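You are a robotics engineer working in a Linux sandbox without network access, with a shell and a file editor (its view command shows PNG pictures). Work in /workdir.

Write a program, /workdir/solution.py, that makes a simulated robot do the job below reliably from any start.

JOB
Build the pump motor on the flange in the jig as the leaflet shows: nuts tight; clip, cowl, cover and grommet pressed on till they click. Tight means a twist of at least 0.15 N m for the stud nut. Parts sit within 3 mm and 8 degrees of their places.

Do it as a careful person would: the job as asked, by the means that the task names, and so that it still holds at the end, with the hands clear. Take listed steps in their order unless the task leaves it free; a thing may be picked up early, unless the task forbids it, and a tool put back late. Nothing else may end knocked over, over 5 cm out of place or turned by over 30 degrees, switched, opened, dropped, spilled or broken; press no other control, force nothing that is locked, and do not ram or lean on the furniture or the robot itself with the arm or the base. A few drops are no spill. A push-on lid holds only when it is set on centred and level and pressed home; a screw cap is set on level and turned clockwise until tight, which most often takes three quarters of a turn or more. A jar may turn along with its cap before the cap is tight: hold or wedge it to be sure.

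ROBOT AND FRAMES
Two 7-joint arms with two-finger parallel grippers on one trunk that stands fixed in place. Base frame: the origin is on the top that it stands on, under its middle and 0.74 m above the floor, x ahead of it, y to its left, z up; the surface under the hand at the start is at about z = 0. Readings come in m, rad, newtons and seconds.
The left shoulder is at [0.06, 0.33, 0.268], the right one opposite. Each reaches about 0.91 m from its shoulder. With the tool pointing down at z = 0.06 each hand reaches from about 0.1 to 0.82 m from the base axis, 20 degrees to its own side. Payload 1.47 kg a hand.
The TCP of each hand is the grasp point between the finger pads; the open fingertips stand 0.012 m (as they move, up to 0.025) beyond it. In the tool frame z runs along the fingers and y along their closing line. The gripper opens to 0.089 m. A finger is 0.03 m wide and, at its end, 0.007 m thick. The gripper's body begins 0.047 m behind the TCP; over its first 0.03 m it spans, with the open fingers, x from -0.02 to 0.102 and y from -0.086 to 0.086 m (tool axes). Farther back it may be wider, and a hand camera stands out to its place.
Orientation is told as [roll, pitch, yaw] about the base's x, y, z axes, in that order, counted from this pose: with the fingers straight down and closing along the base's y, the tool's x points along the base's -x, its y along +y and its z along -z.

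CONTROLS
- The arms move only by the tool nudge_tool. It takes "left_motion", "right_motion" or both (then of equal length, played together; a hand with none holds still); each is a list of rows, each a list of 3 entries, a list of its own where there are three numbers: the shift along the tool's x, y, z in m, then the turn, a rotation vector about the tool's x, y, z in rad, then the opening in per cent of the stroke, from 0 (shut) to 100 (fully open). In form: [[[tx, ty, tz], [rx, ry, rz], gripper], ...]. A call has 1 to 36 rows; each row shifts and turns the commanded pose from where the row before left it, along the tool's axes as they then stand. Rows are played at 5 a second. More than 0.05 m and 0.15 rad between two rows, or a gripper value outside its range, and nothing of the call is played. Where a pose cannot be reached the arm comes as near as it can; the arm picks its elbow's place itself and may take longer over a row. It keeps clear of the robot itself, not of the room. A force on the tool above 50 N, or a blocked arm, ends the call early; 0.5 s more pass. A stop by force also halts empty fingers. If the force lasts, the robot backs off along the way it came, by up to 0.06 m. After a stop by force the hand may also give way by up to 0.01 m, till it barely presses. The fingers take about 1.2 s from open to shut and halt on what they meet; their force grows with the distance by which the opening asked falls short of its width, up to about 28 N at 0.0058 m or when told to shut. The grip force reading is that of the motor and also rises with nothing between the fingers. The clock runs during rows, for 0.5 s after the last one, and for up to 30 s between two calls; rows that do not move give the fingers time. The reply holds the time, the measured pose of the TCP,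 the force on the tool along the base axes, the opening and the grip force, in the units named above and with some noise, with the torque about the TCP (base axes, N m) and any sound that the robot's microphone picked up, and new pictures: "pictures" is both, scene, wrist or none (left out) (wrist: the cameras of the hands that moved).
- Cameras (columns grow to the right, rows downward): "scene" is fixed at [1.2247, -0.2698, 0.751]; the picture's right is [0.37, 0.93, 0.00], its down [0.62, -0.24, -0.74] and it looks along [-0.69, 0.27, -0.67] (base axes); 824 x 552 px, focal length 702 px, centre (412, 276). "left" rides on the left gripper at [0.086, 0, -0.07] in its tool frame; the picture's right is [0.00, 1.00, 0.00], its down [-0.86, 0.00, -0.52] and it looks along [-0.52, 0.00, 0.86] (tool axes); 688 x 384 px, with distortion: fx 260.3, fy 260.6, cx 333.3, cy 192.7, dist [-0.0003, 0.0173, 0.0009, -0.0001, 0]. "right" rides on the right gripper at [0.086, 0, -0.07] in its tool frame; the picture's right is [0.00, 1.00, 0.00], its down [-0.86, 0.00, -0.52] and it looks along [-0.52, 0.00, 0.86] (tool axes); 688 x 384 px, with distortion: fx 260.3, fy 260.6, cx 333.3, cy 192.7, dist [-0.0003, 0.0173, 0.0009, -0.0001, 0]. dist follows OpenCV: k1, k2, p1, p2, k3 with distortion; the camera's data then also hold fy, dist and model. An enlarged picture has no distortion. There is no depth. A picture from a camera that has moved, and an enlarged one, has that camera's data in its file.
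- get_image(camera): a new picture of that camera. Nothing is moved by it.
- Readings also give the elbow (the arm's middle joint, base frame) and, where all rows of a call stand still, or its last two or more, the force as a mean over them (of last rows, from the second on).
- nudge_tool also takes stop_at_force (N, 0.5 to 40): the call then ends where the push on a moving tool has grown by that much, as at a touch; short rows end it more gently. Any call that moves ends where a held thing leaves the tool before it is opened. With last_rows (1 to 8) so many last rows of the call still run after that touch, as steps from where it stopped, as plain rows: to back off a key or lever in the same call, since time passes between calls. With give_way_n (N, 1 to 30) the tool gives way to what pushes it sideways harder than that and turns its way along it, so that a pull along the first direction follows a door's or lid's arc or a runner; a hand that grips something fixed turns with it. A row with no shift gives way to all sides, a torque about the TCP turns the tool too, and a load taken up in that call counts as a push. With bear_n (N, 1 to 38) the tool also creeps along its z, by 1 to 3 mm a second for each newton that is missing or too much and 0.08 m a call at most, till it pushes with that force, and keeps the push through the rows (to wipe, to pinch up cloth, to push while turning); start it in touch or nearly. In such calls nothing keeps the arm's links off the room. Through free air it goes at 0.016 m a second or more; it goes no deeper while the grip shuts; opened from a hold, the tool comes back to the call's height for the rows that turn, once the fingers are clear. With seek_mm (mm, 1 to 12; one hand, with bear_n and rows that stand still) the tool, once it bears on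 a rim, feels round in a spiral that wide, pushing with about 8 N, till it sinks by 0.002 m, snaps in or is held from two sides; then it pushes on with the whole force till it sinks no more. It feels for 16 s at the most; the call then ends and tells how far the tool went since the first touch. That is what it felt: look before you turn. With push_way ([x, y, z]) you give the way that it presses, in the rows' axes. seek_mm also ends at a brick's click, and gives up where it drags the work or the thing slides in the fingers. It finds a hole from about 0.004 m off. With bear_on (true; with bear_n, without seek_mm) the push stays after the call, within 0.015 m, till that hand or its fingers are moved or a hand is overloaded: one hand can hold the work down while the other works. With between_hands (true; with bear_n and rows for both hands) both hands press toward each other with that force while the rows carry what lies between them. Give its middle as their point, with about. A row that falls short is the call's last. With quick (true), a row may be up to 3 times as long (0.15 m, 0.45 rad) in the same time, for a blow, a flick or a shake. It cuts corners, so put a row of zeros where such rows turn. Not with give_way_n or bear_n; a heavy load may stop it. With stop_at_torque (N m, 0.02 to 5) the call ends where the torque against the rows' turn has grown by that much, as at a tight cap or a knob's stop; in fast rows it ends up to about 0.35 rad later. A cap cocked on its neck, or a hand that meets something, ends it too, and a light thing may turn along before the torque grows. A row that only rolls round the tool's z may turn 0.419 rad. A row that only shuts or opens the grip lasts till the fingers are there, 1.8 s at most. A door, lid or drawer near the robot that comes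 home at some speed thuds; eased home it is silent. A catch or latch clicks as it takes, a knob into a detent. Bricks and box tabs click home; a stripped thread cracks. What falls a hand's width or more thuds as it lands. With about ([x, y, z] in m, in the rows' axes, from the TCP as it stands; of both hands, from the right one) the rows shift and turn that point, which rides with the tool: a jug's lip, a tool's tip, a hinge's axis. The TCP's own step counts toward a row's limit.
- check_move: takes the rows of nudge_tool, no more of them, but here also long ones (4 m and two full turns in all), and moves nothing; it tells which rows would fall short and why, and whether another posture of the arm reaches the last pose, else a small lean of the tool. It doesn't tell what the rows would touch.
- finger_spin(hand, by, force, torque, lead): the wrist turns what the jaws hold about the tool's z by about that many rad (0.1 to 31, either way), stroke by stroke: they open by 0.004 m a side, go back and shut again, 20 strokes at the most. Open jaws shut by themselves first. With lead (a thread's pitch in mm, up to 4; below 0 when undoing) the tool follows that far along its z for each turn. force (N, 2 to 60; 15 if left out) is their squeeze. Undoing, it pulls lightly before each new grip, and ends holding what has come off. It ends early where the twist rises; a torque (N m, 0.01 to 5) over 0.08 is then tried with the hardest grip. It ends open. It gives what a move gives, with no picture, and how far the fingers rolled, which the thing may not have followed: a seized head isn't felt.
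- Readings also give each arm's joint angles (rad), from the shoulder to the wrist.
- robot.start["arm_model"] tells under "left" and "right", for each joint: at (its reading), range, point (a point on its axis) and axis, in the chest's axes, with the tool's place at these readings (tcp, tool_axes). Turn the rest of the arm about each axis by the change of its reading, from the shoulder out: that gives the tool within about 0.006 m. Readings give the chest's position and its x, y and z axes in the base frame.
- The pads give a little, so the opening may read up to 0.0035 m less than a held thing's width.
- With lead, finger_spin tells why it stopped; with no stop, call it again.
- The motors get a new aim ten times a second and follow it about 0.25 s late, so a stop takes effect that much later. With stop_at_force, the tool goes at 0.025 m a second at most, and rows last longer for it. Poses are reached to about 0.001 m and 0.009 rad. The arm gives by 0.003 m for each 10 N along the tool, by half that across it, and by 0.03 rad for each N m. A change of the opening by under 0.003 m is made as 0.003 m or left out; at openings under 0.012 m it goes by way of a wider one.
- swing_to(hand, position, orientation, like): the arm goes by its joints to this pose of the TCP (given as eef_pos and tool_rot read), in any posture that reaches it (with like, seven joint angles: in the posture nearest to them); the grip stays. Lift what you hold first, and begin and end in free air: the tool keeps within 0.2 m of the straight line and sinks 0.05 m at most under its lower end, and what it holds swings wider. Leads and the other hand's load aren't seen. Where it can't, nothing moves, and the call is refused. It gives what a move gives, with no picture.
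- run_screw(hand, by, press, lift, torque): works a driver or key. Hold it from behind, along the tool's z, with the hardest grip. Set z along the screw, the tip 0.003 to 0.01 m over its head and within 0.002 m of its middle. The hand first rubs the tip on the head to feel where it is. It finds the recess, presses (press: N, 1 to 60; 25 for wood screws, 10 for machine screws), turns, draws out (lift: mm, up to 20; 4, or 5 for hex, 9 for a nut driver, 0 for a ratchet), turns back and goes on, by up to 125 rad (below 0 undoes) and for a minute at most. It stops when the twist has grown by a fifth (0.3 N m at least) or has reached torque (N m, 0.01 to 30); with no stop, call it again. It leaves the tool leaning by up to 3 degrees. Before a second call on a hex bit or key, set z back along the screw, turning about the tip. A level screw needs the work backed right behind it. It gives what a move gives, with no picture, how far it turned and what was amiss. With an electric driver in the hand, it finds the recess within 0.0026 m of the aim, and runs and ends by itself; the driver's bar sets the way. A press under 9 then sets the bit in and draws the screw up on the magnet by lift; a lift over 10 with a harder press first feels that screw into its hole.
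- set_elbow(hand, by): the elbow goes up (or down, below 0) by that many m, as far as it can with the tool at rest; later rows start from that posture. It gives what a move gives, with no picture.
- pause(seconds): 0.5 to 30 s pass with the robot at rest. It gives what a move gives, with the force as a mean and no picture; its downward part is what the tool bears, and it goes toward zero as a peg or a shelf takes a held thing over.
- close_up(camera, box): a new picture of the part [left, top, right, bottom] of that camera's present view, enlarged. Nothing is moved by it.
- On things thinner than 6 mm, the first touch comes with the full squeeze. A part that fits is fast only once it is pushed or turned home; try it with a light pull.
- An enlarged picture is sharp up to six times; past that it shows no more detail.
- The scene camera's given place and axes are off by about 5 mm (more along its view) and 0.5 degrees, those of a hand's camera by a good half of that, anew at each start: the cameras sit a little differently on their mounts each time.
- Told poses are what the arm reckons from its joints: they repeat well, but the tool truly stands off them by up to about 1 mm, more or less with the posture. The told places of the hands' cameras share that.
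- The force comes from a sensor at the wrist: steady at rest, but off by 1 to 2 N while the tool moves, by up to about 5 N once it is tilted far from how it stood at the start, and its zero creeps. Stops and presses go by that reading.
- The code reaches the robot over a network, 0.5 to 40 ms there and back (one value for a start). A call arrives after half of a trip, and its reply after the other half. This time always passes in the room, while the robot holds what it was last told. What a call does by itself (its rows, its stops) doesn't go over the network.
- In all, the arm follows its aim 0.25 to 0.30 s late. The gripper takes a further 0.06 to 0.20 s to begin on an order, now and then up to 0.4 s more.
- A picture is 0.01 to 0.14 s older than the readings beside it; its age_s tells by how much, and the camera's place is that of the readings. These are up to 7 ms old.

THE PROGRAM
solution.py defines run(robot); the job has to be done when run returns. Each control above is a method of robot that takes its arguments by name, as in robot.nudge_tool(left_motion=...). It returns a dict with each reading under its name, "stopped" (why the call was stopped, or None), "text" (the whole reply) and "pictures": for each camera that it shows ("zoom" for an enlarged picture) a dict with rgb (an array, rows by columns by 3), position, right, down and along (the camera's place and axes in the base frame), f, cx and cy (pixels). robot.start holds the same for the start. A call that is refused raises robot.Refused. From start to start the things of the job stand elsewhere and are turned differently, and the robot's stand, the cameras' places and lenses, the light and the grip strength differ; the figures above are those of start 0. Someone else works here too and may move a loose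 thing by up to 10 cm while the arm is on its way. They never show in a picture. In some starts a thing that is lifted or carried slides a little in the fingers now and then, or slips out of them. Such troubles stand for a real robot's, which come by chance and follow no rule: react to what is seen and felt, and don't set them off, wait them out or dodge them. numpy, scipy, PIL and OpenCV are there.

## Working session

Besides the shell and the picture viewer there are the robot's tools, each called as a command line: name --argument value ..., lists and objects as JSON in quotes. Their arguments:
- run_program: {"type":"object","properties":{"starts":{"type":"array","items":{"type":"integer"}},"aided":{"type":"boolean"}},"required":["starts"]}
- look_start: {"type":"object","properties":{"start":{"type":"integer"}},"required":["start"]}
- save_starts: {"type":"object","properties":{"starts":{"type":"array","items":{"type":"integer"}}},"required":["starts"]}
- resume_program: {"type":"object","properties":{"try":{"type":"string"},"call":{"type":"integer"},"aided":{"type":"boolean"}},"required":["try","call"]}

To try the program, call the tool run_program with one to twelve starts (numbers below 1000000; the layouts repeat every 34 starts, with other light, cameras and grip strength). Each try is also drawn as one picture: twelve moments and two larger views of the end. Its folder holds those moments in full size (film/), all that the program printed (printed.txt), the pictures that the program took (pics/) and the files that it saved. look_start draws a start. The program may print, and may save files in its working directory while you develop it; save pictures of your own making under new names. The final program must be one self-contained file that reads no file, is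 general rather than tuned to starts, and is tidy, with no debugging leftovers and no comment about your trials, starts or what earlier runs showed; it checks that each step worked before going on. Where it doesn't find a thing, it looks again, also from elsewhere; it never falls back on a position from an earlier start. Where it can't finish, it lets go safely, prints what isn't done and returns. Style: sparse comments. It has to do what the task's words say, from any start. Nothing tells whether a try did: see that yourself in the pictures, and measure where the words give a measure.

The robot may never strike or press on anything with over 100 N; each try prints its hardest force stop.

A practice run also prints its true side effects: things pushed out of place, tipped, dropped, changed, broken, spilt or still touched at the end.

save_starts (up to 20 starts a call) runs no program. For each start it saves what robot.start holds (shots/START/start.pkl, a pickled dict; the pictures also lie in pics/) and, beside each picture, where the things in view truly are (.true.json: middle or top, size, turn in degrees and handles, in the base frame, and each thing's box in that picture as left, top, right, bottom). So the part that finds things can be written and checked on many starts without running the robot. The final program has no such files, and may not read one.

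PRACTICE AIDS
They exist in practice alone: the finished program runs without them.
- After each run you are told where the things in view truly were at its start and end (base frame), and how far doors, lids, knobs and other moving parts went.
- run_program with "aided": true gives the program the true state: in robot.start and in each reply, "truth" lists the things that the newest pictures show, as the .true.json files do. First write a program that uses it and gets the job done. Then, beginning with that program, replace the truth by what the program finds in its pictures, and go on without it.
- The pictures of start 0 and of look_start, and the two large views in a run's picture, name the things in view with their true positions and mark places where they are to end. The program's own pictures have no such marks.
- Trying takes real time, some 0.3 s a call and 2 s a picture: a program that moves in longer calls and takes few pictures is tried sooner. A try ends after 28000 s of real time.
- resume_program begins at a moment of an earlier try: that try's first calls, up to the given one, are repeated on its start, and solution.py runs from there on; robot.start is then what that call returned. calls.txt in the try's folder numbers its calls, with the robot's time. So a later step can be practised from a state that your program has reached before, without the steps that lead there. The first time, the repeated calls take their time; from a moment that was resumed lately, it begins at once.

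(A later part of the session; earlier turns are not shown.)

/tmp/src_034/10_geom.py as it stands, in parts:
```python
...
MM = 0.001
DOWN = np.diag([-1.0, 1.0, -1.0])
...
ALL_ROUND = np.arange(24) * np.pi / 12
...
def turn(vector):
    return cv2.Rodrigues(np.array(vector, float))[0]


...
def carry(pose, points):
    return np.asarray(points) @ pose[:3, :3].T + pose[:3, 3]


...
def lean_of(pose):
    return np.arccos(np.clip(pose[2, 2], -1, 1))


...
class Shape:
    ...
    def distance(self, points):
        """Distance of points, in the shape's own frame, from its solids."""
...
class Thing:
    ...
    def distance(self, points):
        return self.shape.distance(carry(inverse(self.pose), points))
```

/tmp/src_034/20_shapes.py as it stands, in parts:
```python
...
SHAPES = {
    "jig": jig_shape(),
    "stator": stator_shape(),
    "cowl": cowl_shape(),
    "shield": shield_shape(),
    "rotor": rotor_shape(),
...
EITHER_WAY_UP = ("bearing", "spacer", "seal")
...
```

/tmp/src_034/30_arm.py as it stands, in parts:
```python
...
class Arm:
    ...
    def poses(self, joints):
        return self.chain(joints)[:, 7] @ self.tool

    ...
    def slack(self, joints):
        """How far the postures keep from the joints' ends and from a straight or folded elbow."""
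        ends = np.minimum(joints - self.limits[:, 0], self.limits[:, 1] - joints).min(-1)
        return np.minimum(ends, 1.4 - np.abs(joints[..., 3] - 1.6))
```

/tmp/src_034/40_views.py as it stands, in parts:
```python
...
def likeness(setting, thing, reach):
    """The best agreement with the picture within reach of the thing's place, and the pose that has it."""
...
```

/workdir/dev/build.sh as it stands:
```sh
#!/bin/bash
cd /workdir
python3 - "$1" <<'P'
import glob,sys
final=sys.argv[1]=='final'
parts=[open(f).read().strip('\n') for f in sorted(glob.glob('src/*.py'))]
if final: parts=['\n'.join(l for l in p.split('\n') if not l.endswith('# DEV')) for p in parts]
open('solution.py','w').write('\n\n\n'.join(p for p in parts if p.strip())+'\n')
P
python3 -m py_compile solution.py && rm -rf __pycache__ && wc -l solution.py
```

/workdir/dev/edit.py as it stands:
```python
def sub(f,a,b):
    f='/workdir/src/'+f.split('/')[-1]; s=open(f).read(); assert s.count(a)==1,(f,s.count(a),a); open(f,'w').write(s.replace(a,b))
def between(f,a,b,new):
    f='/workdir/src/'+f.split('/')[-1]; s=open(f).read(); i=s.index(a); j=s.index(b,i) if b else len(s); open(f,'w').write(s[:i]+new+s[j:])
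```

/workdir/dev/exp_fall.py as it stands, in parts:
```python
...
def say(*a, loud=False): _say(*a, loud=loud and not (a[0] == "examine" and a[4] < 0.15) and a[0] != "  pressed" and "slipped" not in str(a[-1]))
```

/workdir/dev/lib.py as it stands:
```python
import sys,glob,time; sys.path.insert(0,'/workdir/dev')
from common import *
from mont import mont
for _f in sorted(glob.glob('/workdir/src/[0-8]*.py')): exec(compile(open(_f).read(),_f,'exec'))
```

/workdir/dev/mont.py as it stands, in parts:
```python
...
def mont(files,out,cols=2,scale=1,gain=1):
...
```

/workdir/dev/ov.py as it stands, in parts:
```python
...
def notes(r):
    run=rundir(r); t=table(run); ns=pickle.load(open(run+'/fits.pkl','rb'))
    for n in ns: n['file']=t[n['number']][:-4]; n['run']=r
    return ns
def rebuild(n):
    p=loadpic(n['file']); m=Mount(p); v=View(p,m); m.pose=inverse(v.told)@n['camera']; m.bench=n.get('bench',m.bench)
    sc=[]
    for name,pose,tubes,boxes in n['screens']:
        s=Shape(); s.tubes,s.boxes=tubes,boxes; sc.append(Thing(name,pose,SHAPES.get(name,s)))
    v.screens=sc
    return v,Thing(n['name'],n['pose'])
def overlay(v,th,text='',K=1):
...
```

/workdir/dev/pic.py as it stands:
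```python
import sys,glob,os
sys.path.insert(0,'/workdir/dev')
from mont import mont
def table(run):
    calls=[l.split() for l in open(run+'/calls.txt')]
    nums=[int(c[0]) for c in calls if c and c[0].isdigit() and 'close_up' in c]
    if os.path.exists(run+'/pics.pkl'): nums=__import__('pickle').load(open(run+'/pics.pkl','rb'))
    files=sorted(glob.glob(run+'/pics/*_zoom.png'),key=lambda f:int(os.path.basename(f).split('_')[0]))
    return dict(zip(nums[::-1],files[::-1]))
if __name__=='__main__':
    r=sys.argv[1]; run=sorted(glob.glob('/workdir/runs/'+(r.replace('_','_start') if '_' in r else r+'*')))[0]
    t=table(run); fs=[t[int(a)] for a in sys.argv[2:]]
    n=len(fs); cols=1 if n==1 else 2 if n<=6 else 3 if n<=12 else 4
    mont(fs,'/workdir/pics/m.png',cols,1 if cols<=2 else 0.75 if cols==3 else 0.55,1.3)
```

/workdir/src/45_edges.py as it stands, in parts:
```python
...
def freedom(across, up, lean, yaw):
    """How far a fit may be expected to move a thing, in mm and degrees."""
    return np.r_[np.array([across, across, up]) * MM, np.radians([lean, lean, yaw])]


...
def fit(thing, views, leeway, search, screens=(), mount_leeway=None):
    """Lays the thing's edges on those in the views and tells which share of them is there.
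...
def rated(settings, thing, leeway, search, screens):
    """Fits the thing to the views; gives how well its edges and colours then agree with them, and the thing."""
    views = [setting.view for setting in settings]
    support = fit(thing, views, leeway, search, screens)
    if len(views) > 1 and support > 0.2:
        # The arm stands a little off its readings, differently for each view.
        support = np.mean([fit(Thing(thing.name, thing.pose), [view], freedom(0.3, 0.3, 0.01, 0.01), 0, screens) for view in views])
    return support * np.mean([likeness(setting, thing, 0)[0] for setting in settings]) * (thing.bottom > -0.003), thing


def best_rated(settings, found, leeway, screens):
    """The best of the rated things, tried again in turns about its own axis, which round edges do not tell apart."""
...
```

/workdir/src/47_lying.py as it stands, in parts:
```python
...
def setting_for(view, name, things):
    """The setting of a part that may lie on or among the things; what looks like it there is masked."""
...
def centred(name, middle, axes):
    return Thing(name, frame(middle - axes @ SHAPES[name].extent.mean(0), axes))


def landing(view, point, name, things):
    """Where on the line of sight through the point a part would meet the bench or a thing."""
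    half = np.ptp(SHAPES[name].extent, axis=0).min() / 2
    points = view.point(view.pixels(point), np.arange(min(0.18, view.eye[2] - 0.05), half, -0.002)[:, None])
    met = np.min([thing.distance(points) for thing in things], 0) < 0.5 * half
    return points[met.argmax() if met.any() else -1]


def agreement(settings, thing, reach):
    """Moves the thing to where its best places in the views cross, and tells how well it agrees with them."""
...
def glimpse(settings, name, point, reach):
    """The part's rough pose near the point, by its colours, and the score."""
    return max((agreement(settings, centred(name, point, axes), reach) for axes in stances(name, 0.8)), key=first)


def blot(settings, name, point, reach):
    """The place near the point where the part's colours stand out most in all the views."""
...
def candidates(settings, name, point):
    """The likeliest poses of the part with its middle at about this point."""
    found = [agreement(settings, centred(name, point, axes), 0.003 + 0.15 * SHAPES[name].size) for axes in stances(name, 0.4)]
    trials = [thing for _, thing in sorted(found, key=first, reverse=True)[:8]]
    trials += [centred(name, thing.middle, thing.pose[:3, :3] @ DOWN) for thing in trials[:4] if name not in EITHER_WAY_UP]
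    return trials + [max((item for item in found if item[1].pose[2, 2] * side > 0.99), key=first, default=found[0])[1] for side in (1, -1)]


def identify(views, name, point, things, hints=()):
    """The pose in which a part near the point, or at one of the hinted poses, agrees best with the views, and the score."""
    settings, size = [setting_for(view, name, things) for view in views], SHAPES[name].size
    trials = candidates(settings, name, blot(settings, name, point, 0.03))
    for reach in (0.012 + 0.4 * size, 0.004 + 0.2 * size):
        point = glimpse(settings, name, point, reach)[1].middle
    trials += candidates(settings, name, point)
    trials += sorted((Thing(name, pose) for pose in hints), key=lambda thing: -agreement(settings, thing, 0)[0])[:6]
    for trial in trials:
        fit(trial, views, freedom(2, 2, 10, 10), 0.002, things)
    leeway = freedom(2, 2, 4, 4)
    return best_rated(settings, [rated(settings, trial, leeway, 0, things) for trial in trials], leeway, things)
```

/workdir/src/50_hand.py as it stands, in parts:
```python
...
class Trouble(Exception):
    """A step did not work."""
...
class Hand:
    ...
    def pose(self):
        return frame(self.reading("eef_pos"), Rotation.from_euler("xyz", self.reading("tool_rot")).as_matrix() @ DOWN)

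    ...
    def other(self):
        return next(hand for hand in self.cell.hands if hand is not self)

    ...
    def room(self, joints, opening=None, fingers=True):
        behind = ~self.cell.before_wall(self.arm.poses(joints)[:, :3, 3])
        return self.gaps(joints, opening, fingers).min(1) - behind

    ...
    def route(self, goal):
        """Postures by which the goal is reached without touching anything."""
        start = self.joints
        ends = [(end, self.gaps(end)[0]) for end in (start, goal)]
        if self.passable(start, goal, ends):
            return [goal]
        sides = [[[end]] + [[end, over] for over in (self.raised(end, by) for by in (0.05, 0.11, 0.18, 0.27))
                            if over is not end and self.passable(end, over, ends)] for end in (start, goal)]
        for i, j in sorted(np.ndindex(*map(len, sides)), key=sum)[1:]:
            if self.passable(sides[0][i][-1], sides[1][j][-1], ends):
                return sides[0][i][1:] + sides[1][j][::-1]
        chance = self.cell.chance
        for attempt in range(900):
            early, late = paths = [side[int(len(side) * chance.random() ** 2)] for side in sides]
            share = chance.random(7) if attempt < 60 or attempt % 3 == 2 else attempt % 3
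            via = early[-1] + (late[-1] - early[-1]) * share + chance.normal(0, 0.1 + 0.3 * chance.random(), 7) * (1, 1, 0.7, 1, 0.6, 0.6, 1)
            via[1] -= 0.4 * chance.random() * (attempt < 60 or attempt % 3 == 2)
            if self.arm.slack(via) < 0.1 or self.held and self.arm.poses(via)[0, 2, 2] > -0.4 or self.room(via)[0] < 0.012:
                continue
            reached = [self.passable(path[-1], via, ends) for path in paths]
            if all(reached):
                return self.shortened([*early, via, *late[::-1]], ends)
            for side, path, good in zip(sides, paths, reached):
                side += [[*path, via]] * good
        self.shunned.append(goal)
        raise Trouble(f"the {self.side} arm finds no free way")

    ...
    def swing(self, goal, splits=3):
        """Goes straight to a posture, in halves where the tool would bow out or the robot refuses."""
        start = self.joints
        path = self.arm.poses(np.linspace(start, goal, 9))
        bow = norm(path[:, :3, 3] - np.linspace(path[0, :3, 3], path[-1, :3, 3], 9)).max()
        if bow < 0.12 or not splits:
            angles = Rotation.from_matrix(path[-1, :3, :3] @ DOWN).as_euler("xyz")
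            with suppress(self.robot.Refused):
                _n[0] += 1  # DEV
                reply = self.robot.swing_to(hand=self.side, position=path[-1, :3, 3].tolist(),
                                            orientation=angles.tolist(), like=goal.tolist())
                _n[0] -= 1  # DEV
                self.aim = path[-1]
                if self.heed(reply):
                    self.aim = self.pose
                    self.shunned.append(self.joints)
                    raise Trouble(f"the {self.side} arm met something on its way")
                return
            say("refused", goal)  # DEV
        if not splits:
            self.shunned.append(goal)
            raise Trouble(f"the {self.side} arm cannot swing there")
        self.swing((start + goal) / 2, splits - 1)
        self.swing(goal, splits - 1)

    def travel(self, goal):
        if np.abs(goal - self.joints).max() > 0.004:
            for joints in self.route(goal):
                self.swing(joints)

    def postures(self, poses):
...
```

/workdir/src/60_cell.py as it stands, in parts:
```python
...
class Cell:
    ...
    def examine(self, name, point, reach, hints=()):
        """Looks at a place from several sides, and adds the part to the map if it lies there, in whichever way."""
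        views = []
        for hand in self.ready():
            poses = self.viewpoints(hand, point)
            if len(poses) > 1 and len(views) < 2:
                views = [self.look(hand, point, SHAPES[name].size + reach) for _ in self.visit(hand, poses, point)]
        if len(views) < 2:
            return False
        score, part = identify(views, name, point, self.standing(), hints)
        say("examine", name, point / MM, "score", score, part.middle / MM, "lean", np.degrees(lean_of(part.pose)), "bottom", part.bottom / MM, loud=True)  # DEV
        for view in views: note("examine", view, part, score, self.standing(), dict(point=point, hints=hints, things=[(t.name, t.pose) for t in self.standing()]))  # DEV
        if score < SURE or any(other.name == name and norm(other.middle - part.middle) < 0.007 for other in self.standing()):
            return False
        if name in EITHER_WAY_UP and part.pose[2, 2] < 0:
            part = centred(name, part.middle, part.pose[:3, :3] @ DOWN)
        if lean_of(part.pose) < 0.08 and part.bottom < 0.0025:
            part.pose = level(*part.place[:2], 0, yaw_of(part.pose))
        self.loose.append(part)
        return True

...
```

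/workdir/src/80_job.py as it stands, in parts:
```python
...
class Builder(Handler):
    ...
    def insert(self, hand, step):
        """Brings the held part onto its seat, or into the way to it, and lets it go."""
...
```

```bash
cd /workdir; cat dev/edit.py dev/ov.py dev/s7.py; python3 - <<'E'
import sys; sys.path.insert(0,'dev')
from edit import *
f='src/50_hand.py'
sub(f,'''            if self.arm.slack(via) < 0.1 or self.held and self.arm.poses(via)[0, 2, 2] > -0.4 or self.room(via)[0] < 0.012:
''','''            if self.arm.slack(via) < 0.15 or via[5] < 0.4 or self.arm.poses(via)[0, 2, 2] > -0.4 or self.room(via)[0] < 0.012:
''')
sub(f,'''"""Goes straight to a posture, in halves where the tool would bow out or the robot refuses."""''','''"""Goes straight to a posture, in halves where the tool would bow out or the robot refuses; tells whether the arm took it."""''')
sub(f,'''                    raise Trouble(f"the {self.side} arm met something on its way")
                return
''','''                    raise Trouble(f"the {self.side} arm met something on its way")
                if np.abs(self.joints - goal).max() > 0.06: say("astray", self.joints - goal, goal, loud=np.abs(self.joints - goal).max() > 0.15)  # DEV
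                return np.abs(self.joints - goal).max() < 0.15
''')
sub(f,'''        self.swing((start + goal) / 2, splits - 1)
        self.swing(goal, splits - 1)

    def travel(self, goal):
        if np.abs(goal - self.joints).max() > 0.004:
            for joints in self.route(goal):
                self.swing(joints)
''','''        return self.swing((start + goal) / 2, splits - 1) and self.swing(goal, splits - 1)

    def travel(self, goal):
        """Goes to a posture; where the arm takes another than was asked, the way is planned anew."""
        for _ in range(4):
            if np.abs(goal - self.joints).max() < 0.004 or all(map(self.swing, self.route(goal))):
                return
        self.shunned.append(goal)
        raise Trouble(f"the {self.side} arm does not take the posture asked")
''')
E
python3 dev/pic.py 036_53 319 321 323; grep -n "examine" runs/036_start41/log.txt runs/036_start52/log.txt runs/036_start40/log.txt | cut -c1-170
```

```text
def sub(f,a,b):
    f='/workdir/src/'+f.split('/')[-1]; s=open(f).read(); assert s.count(a)==1,(f,s.count(a),a); open(f,'w').write(s.replace(a,b))
def between(f,a,b,new):
    f='/workdir/src/'+f.split('/')[-1]; s=open(f).read(); i=s.index(a); j=s.index(b,i) if b else len(s); open(f,'w').write(s[:i]+new+s[j:])
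import sys; sys.path.insert(0,'/workdir/dev')
from lib import *
from pic import table
def rundir(r): return sorted(glob.glob('/workdir/runs/'+(r.replace('_','_start') if '_' in r else r+'*')))[0]
def notes(r):
    run=rundir(r); t=table(run); ns=pickle.load(open(run+'/fits.pkl','rb'))
    for n in ns: n['file']=t[n['number']][:-4]; n['run']=r
    return ns
def rebuild(n):
    p=loadpic(n['file']); m=Mount(p); v=View(p,m); m.pose=inverse(v.told)@n['camera']; m.bench=n.get('bench',m.bench)
    sc=[]
    for name,pose,tubes,boxes in n['screens']:
        s=Shape(); s.tubes,s.boxes=tubes,boxes; sc.append(Thing(name,pose,SHAPES.get(name,s)))
    v.screens=sc
    return v,Thing(n['name'],n['pose'])
def overlay(v,th,text='',K=1):
    im=cv2.resize((255*(v.rgb[:,:,::-1]/255.)**.7).astype(np.uint8),None,fx=K,fy=K,interpolation=cv2.INTER_CUBIC)
    pts,px,nn=shown_edges(v,th,[])
    if len(px):
        off,st=nearest_edges(v,px,nn,2); noise=np.hypot(.35,.04*MM*v.scale(th.middle))
        for q,o,s in zip(px,off,st):
            c=(0,255,0) if abs(o)<2.2*noise and s>.012 else (0,255,255) if abs(o)<2.2*noise and s>0 else (255,0,255)
            cv2.circle(im,tuple(int(x) for x in np.round(((q+.5)*K-.5)*16)),18,c,-1,cv2.LINE_AA,4)
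    cv2.putText(im,text,(5,18),0,.6,(0,0,255),2); return im
if __name__=='__main__':
    ns=notes(sys.argv[1]); out=[]
    for a in sys.argv[2:]:
        for n in ns:
            if str(n['number'])==a or a==n['tag']+':'+n['name'] or a==n['tag'] or a==str(n['number'])+n['tag']:
                v,th=rebuild(n); out.append(overlay(v,th,'%d %s %s %.2f'%(n['number'],n['tag'],n['name'],n['support'])))
    k=len(out); cols=1 if k==1 else 2 if k<=6 else 3 if k<=12 else 4
    mont(out,'/workdir/pics/m.png',cols,1 if cols<=2 else .75 if cols==3 else .55)
import sys; sys.path.insert(0,'/workdir/dev')
from ov import *
from itertools import groupby
out=[]
for r in sys.argv[3:]:
    ns=[n for n in notes(r) if n['tag']=='examine' and (sys.argv[1]=='all' or n['name']==sys.argv[1])]
    for k,(key,g) in enumerate(groupby(ns,key=lambda n:(n['name'],float(n['support']),tuple(n['point'])))):
        if k>=int(sys.argv[2]): break
        g=list(g); n=g[0]; vs=[rebuild(x)[0] for x in g]
        for v in vs: v.screens=[s for s in v.screens if s.name in('gripper','mast')]
        things=[Thing(a,b) for a,b in n['things']]; t0=time.time()
        sc,t=identify(vs,n['name'],n['point'],things,n['hints'])
        old=Thing(n['name'],n['pose'])
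        pen=min(o.distance(carry(t.pose,t.shape.hull)).min() for o in things)
        print(r,g[-1]['number'],n['name'],(n['point']/MM).round().astype(int),'was %.2f now %.2f'%(n['support'],sc),(t.middle/MM).round().astype(int),'lean %.0f'%np.degrees(lean_of(t.pose)),'moved %.0f'%(norm(t.middle-old.middle)/MM),'pen %.0f bot %.0f'%(pen/MM,t.bottom/MM),'%.0fs'%(time.time()-t0),flush=True)
runs/036_start41/log.txt:111:[95 121s] examine bearing [500.39  49.62  47.5 ] score 0.5 [477.65  22.92  48.51] lean 10.88 bottom 42.14
runs/036_start41/log.txt:220:[191 456s] examine stator [500.06  31.83  82.21] score 0.5 [500.04  31.88  72.02] lean 0.64 bottom 41.51
runs/036_start41/log.txt:260:[226 534s] examine rotor [500.04  50.33  88.21] score 0.25 [509.56  54.98 115.26] lean 22.19 bottom 52.34
runs/036_start41/log.txt:268:[236 562s] examine rotor [499.48  62.18 107.13] score 0.26 [505.46  51.35 100.94] lean 159.76 bottom 37.37
runs/036_start41/log.txt:273:[243 585s] examine rotor [343.93 235.7   37.14] score 0.0 [351.57 271.6   14.88] lean 69.1 bottom -13.16
runs/036_start41/log.txt:290:[262 635s] examine rotor [ 317.24 -399.39    6.81] score 0.02 [ 340.55 -431.93   28.33] lean 89.81 bottom 12.25
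runs/036_start41/log.txt:294:[268 657s] examine rotor [ 154.95 -405.21    8.55] score 0.02 [ 176.04 -430.49   27.38] lean 92.83 bottom 10.91
runs/036_start41/log.txt:302:[278 691s] examine rotor [ 988.27 -401.92   13.68] score 0.0 [ 986.6  -412.08  -19.26] lean 67.01 bottom -49.46
runs/036_start41/log.txt:306:[284 717s] examine rotor [ 482.57 -387.13   19.5 ] score 0.05 [ 478.38 -404.72   21.64] lean 88.67 bottom 5.09
runs/036_start41/log.txt:312:[292 746s] examine rotor [ 425.46 -389.14   14.75] score 0.03 [ 455.96 -394.38   33.66] lean 91.0 bottom 17.48
runs/036_start41/log.txt:321:[303 781s] examine rotor [ 264.62 -399.76   10.11] score 0.01 [ 272.69 -423.03   17.51] lean 82.81 bottom -1.37
runs/036_start41/log.txt:327:[311 807s] examine rotor [ 833.93 -399.79   13.87] score 0.0 [ 809.81 -412.79  -18.02] lean 70.01 bottom -45.09
runs/036_start41/log.txt:333:[319 836s] examine rotor [ 568.49 -399.95   18.  ] score 0.03 [ 565.4  -399.3    36.65] lean 87.79 bottom 19.74
runs/036_start52/log.txt:143:[114 142s] examine bearing [499.46  49.38  47.5 ] score 0.14 [484.89  58.77  49.47] lean 68.77 bottom 35.9
runs/036_start52/log.txt:148:[121 157s] examine bearing [530.88  46.11  47.66] score 0.37 [534.84  50.98  54.79] lean 89.3 bottom 41.74
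runs/036_start52/log.txt:180:[152 207s] examine bearing [448.27 202.25   5.95] score 0.68 [448.82 202.74   3.67] lean 0.06 bottom -0.34
runs/036_start52/log.txt:257:[219 481s] examine stator [499.4   31.36  82.36] score 0.56 [515.18  38.82  71.93] lean 0.35 bottom 41.6
runs/036_start52/log.txt:313:[270 738s] examine stator [ 210.82 -206.19   29.54] score 0.65 [ 211.45 -208.24   29.57] lean 0.21 bottom -0.63
runs/036_start52/log.txt:407:[354 870s] examine rotor [500.19  49.42  88.84] score 0.27 [497.95  52.02 105.32] lean 157.88 bottom 42.37
runs/036_start52/log.txt:412:[361 889s] examine rotor [327.09  62.92   9.23] score 0.01 [375.06  95.1   40.97] lean 88.51 bottom 24.35
runs/036_start52/log.txt:418:[369 913s] examine rotor [470.7   61.86  99.89] score 0.23 [495.37  54.98 117.94] lean 22.26 bottom 55.04
runs/036_start52/log.txt:426:[379 943s] examine rotor [570.62  44.73  19.06] score 0.0 [568.66  39.47   4.15] lean 91.16 bottom -12.05
runs/036_start52/log.txt:431:[386 969s] examine rotor [411.56  81.23  13.98] score 0.07 [427.65  52.34  17.47] lean 91.05 bottom 1.29
runs/036_start52/log.txt:438:[394 985s] examine rotor [825.25 476.1   35.47] score 0.12 [819.71 498.46  16.88] lean 85.34 bottom -1.01
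runs/036_start52/log.txt:446:[404 1004s] examine rotor [ 521.34 -391.2    17.46] score 0.0 [ 543.9  -411.97  -21.98] lean 87.19 bottom -39.14
runs/036_start52/log.txt:452:[412 1035s] examine rotor [511.15  61.67  94.32] score 0.27 [492.32  56.15 101.9 ] lean 178.46 bottom 35.8
runs/036_start52/log.txt:458:[420 1052s] examine rotor [ 500.09 -209.86   28.17] score 0.01 [ 511.57 -238.81  113.58] lean 112.27 bottom 84.13
runs/036_start52/log.txt:470:[434 1078s] examine rotor [ 437.39 -389.17   17.75] score 0.05 [ 469.5  -417.18   61.6 ] lean 85.96 bottom 43.95
runs/036_start52/log.txt:477:[443 1098s] examine rotor [ 112.11 -440.24  -13.69] score 0.0 [ 122.33 -447.56    2.17] lean 43.33 bottom -49.14
runs/036_start40/log.txt:118:[98 127s] examine bearing [499.81  51.04  47.5 ] score 0.35 [500.55  50.69  47.79] lean 3.05 bottom 43.1
runs/036_start40/log.txt:162:[137 394s] examine stator [499.85  32.54  82.5 ] score 0.6 [499.28  31.79  72.22] lean 0.29 bottom 41.94
runs/036_start40/log.txt:208:[178 488s] examine rotor [499.82  51.04  88.5 ] score 0.37 [500.4   45.78 102.97] lean 158.47 bottom 39.82
runs/036_start40/log.txt:246:[215 554s] examine rotor [ 565.27 -257.38   19.69] score 0.0 [ 569.8  -267.78   13.97] lean 114.06 bottom -17.32
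runs/036_start40/log.txt:253:[224 582s] examine rotor [ 569.53 -262.78   18.  ] score 0.0 [ 567.04 -256.91   13.15] lean 111.03 bottom -15.02
runs/036_start40/log.txt:259:[232 611s] examine rotor [ 534.36 -404.22    6.94] score 0.0 [ 538.58 -421.77  -32.85] lean 46.83 bottom -81.51
runs/036_start40/log.txt:267:[242 639s] examine rotor [ 511.12 -397.36   23.06] score 0.04 [ 492.79 -436.25   40.43] lean 68.82 bottom 12.12
runs/036_start40/log.txt:279:[256 686s] examine rotor [ 266.25 -401.84    5.36] score 0.05 [ 277.92 -430.8    14.07] lean 90.18 bottom -1.96
runs/036_start40/log.txt:287:[266 717s] examine rotor [ 797.19 -377.61   24.65] score 0.0 [ 800.3  -413.71   -3.23] lean 91.26 bottom -19.45
runs/036_start40/log.txt:294:[275 749s] examine rotor [1021.03 -421.94   10.26] score 0.0 [1027.89 -430.83  -14.18] lean 114.81 bottom -46.23
runs/036_start40/log.txt:305:[288 785s] examine rotor [162.91 471.7   34.62] score 0.07 [123.1  499.37  33.13] lean 112.9 bottom 3.03
runs/036_start40/log.txt:317:[302 819s] examine rotor [ 579.5  -400.07   13.01] score 0.03 [ 584.09 -390.39   83.04] lean 86.31 bottom 65.53
runs/036_start40/log.txt:323:[309 841s] examine rotor [ 759.83 -397.02   18.  ] score 0.03 [ 731.12 -380.     64.69] lean 91.87 bottom 48.37Traceback (most recent call last):
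  File "/workdir/dev/pic.py", line 12, in <module>
    t=table(run); fs=[t[int(a)] for a in sys.argv[2:]]
                      ~^^^^^^^^
KeyError: 319
```

View /workdir/pics/m.png

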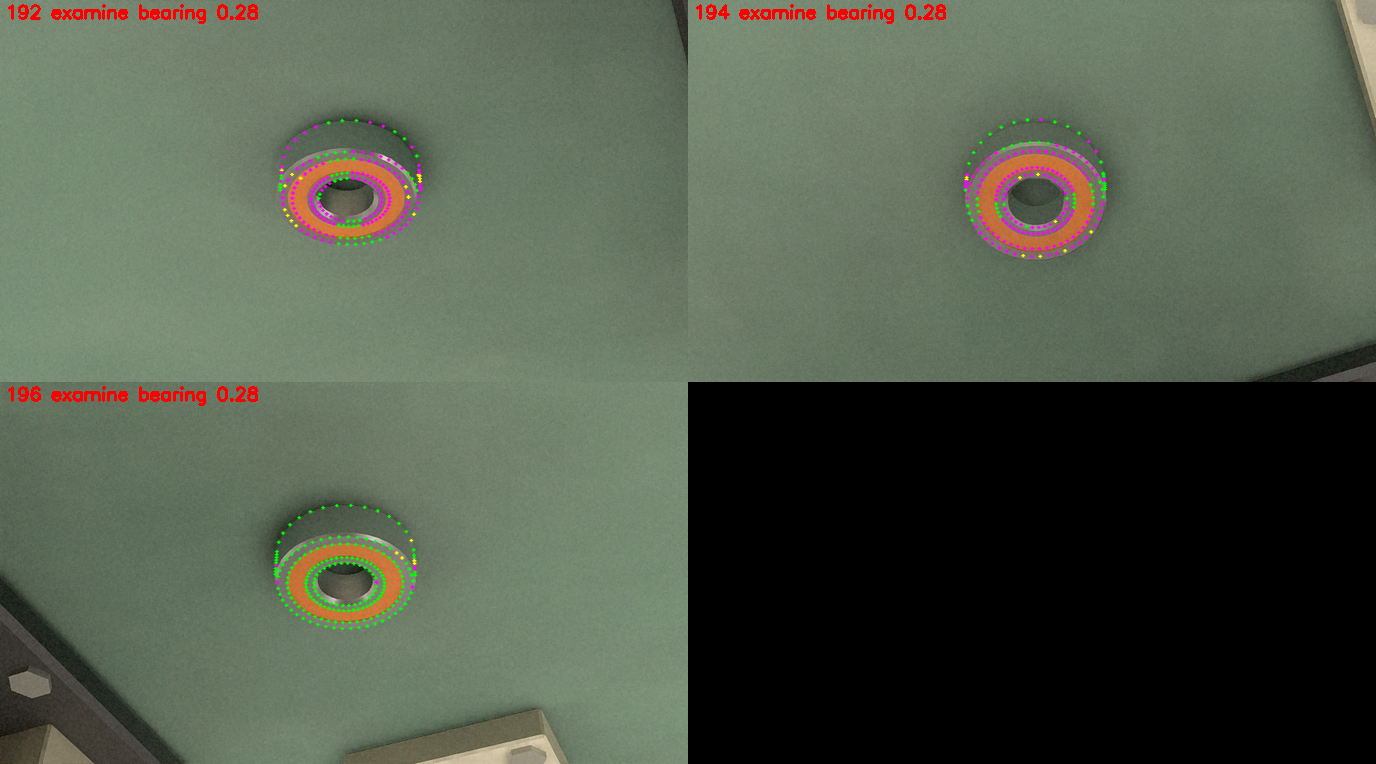

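```bash
cd /workdir; dev/build.sh; cat > dev/ov2.py <<'E'
import sys; sys.path.insert(0,'/workdir/dev')
from ov import *
out=[]
for a in sys.argv[1:]:
    r,c=a.split(':'); ns=[n for n in notes(r) if n['tag']=='examine']; last=[n for n in ns if n['number']==int(c)][0]
    for n in ns:
        if n['support']==last['support'] and tuple(n['point'])==tuple(last['point']):
            v,th=rebuild(n); out.append(overlay(v,th,'%s %d %s %.2f'%(r,n['number'],n['name'],n['support'])))
k=len(out); mont(out,'/workdir/pics/m.png',3,.75)
E
python3 dev/ov2.py 036_53:323 036_43:232 036_52:412 036_40:215
```

```text
2427 solution.py
```

View /workdir/pics/m.png

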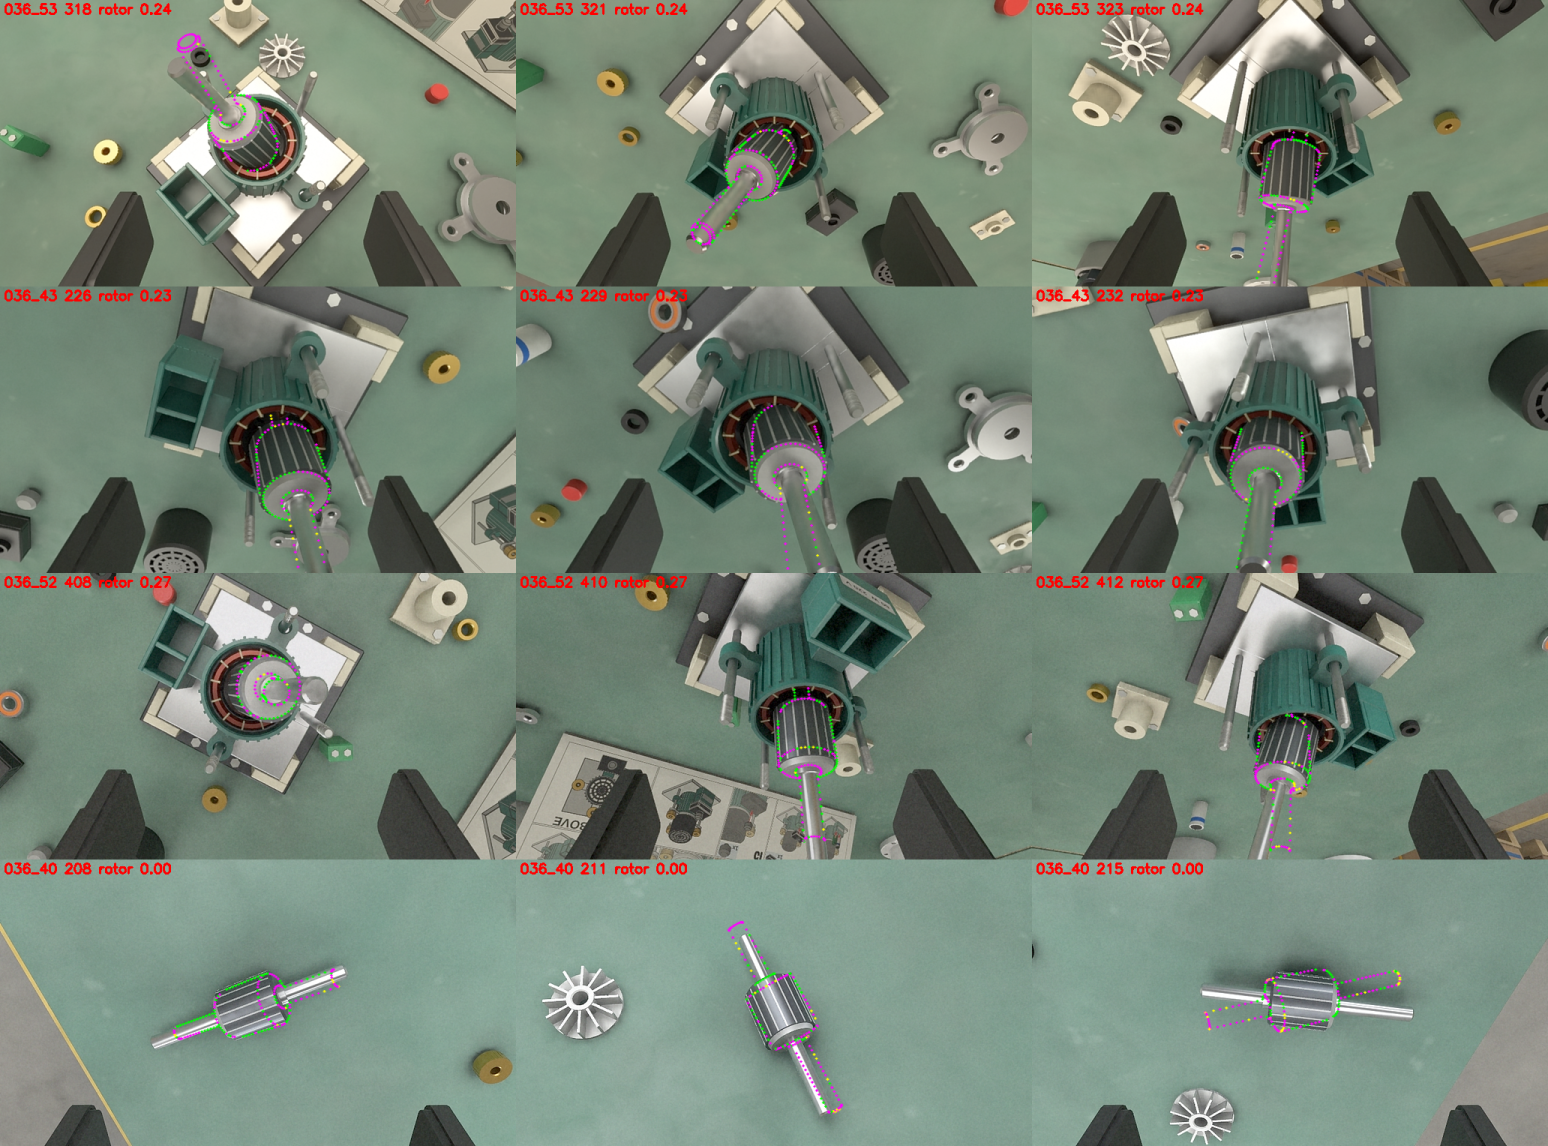

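```bash
cd /workdir; cat > dev/s9.py <<'E'
import sys; sys.path.insert(0,'/workdir/dev')
from ov import *
out=[]
for a in sys.argv[1:]:
    r,cs=a.split(':'); ns=[n for n in notes(r) if n['tag']=='examine']
    for c in cs.split(','):
        last=[n for n in ns if n['number']==int(c)][0]
        g=[n for n in ns if n['support']==last['support'] and tuple(n['point'])==tuple(last['point'])]
        n=g[0]; vs=[rebuild(x)[0] for x in g]
        for v in vs: v.screens=[s for s in v.screens if s.name in('gripper','mast')]
        things=[Thing(a,b) for a,b in n['things']]; t0=time.time()
        sc,t=identify(vs,n['name'],n['point'],things,n['hints'])
        sup=[fit(Thing(t.name,t.pose),[v],freedom(.3,.3,.01,.01),0,things) for v in vs]; lk=[likeness(setting_for(v,t.name,things),t,0)[0] for v in vs]
        pen=min(o.distance(carry(t.pose,t.shape.hull)).min() for o in things)
        print(r,c,n['name'],'was %.2f now %.2f'%(n['support'],sc),(t.middle/MM).round().astype(int),'lean %.0f'%np.degrees(lean_of(t.pose)),'pen %.0f bot %.0f'%(pen/MM,t.bottom/MM),np.round(sup,2),np.round(lk,2),'%.0fs'%(time.time()-t0),flush=True)
        out+=[overlay(v,t,'%s %s %.2f'%(r,c,sc)) for v in vs]
mont(out[:12],'/workdir/pics/m.png',3,.75)
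E
python3 - <<'E'
import sys; sys.path.insert(0,'dev')
from edit import *
sub('45_edges.py','''* (thing.bottom > -0.003), thing''','''* (1 if thing.bottom > -0.003 else 0.4), thing''')
between('47_lying.py','def identify(',None,'''def leant(settings, found, things):
    """The rated part, tried again in leans to all sides, which a fit alone does not reach."""
    for lean in (0.2, 0.2, 0.1, 0.05):
        part = found[1]
        trials = [centred(part.name, part.middle, part.pose[:3, :3] @ turn((lean * np.cos(a), lean * np.sin(a), 0))) for a in ALL_ROUND[::4]]
        found = max([found, *(rated(settings, trial, freedom(3, 3, 6, 6), 0.004, things) for trial in trials)], key=first)
    return found


def identify(views, name, point, things, hints=()):
    """The pose in which a part near the point, or at one of the hinted poses, agrees best with the views, and the score."""
    settings, size = [setting_for(view, name, things) for view in views], SHAPES[name].size
    trials = candidates(settings, name, blot(settings, name, point, 0.03))
    for reach in (0.012 + 0.4 * size, 0.004 + 0.2 * size):
        point = glimpse(settings, name, point, reach)[1].middle
    trials += candidates(settings, name, point)
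    trials += sorted((Thing(name, pose) for pose in hints), key=lambda thing: -agreement(settings, thing, 0)[0])[:6]
    for trial in trials:
        fit(trial, views, freedom(2, 2, 10, 10), 0.002, things)
    leeway, distinct = freedom(2, 2, 4, 4), []
    for score, part in sorted((rated(settings, trial, leeway, 0, things) for trial in trials), key=first, reverse=True):
        if len(distinct) < 3 and all(part.pose[:3, 2] @ other.pose[:3, 2] < 0.8 for _, other in distinct):
            distinct.append(leant(settings, (score, part), things) if score > 0.06 else (score, part))
    return best_rated(settings, distinct, leeway, things)
''')
E
dev/build.sh; (python3 dev/s9.py 036_52:354,369,412 036_41:226,236 036_52:114,121 036_40:98 > /tmp/a.txt &  python3 dev/s9.py 036_53:323 036_43:206,215,232 036_40:178,215,224; wait; cat /tmp/a.txt)
```

```text
2439 solution.py
036_53 323 rotor was 0.24 now 0.43 [492  44 113] lean 21 pen -1 bot 50 [0.64 0.73 0.48] [0.63 0.73 0.72] 18s
036_43 206 rotor was 0.26 now 0.40 [501  57 115] lean 11 pen -1 bot 50 [0.66 0.68 0.65] [0.52 0.67 0.59] 18s
036_43 215 rotor was 0.27 now 0.46 [501  56 115] lean 11 pen -1 bot 49 [0.68 0.65 0.69] [0.65 0.67 0.7 ] 17s
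036_43 232 rotor was 0.23 now 0.36 [501  56 115] lean 11 pen -1 bot 50 [0.56 0.64 0.65] [0.51 0.58 0.68] 18s
036_40 178 rotor was 0.37 now 0.45 [503  42 113] lean 21 pen -1 bot 50 [0.77 0.69 0.61] [0.63 0.69 0.66] 18s
036_40 215 rotor was 0.00 now 0.41 [ 568 -268   15] lean 95 pen 84 bot -2 [0.58 0.47 0.41] [0.84 0.88 0.83] 12s
036_40 224 rotor was 0.00 now 0.52 [ 568 -268   16] lean 90 pen 84 bot -0 [0.59 0.55 0.67] [0.87 0.87 0.86] 12s
036_52 354 rotor was 0.27 now 0.48 [494  56 115] lean 13 pen -2 bot 49 [0.64 0.71 0.69] [0.69 0.76 0.68] 15s
036_52 369 rotor was 0.23 now 0.42 [495  56 115] lean 13 pen -2 bot 50 [0.66 0.63 0.55] [0.7  0.58 0.76] 16s
036_52 412 rotor was 0.27 now 0.40 [494  56 115] lean 14 pen -2 bot 50 [0.59 0.51 0.76] [0.59 0.64 0.73] 17s
036_41 226 rotor was 0.25 now 0.45 [508  56 113] lean 20 pen -1 bot 49 [0.58 0.7  0.72] [0.67 0.8  0.57] 18s
036_41 236 rotor was 0.26 now 0.26 [504  53 103] lean 157 pen -2 bot 41 [0.31 0.46 0.6 ] [0.52 0.55 0.65] 18s
036_52 114 bearing was 0.14 now 0.16 [486  60  45] lean 61 pen -4 bot 32 [0.33 0.42 0.37] [0.38 0.49 0.46] 13s
036_52 121 bearing was 0.37 now 0.38 [535  51  55] lean 90 pen -0 bot 42 [0.89 0.86 0.8 ] [0.45 0.37 0.51] 12s
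036_40 98 bearing was 0.35 now 0.44 [500  51  47] lean 3 pen 0 bot 42 [0.77 0.87 0.84] [0.46 0.59 0.56] 11s
```

```bash
cd /workdir; python3 - <<'E'
import sys; sys.path.insert(0,'dev')
from edit import *
sub('47_lying.py','''        found = max([found, *(rated''','''        trials += [agreement(settings, overturned(part), 0.25 * part.size)[1]] * (part.name not in EITHER_WAY_UP)
        found = max([found, *(rated''')
sub('47_lying.py','''def landing(''','''def overturned(thing):
    return centred(thing.name, thing.middle, thing.pose[:3, :3] @ DOWN)


def landing(''')
sub('47_lying.py','''[centred(name, thing.middle, thing.pose[:3, :3] @ DOWN) for thing in trials[:4]''','''[overturned(thing) for thing in trials[:4]''')
sub('47_lying.py','''tried again in leans to all sides, which''','''tried again in leans to all sides and end over end, which''')
sub('60_cell.py','''centred(name, part.middle, part.pose[:3, :3] @ DOWN)''','''overturned(part)''')
E
dev/build.sh; python3 dev/s9.py 036_41:236; grep examine runs/036_start36/log.txt | cut -c1-150 | head -5; python3 dev/ov2.py $(grep "examine stator" runs/036_start36/log.txt | awk '$0~/score 0.3/{print "036_36:" substr($1,2)}' | head -1) $(grep "examine" runs/036_start38/log.txt | awk '{print "036_38:" substr($1,2)}' | head -1) $(grep "examine spacer" runs/036_start45/log.txt | awk '{print "036_45:" substr($1,2)}' | head -1)
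```

```text
2444 solution.py
036_41 236 rotor was 0.26 now 0.26 [504  53 103] lean 157 pen -2 bot 41 [0.31 0.46 0.6 ] [0.52 0.55 0.65] 18s
[107 126s] examine bearing [ 400.5  -150.67   47.5 ] score 0.46 [ 400.65 -150.81   46.02] lean 0.84 bottom 41.84
[144 391s] examine stator [ 382.   -150.68   82.5 ] score 0.11 [ 295.71 -144.41   49.65] lean 66.1 bottom -2.38
[151 546s] examine stator [ 263.49 -146.48   30.01] score 0.31 [ 263.65 -146.05   29.61] lean 0.42 bottom -0.71
[161 766s] examine stator [ 264.86 -141.71   37.46] score 0.31 [ 263.45 -145.74   29.92] lean 0.72 bottom -0.57
[224 1182s] examine stator [273.81 -96.85   6.98] score 0.33 [ 262.27 -144.53   29.75] lean 0.16 bottom -0.38
```

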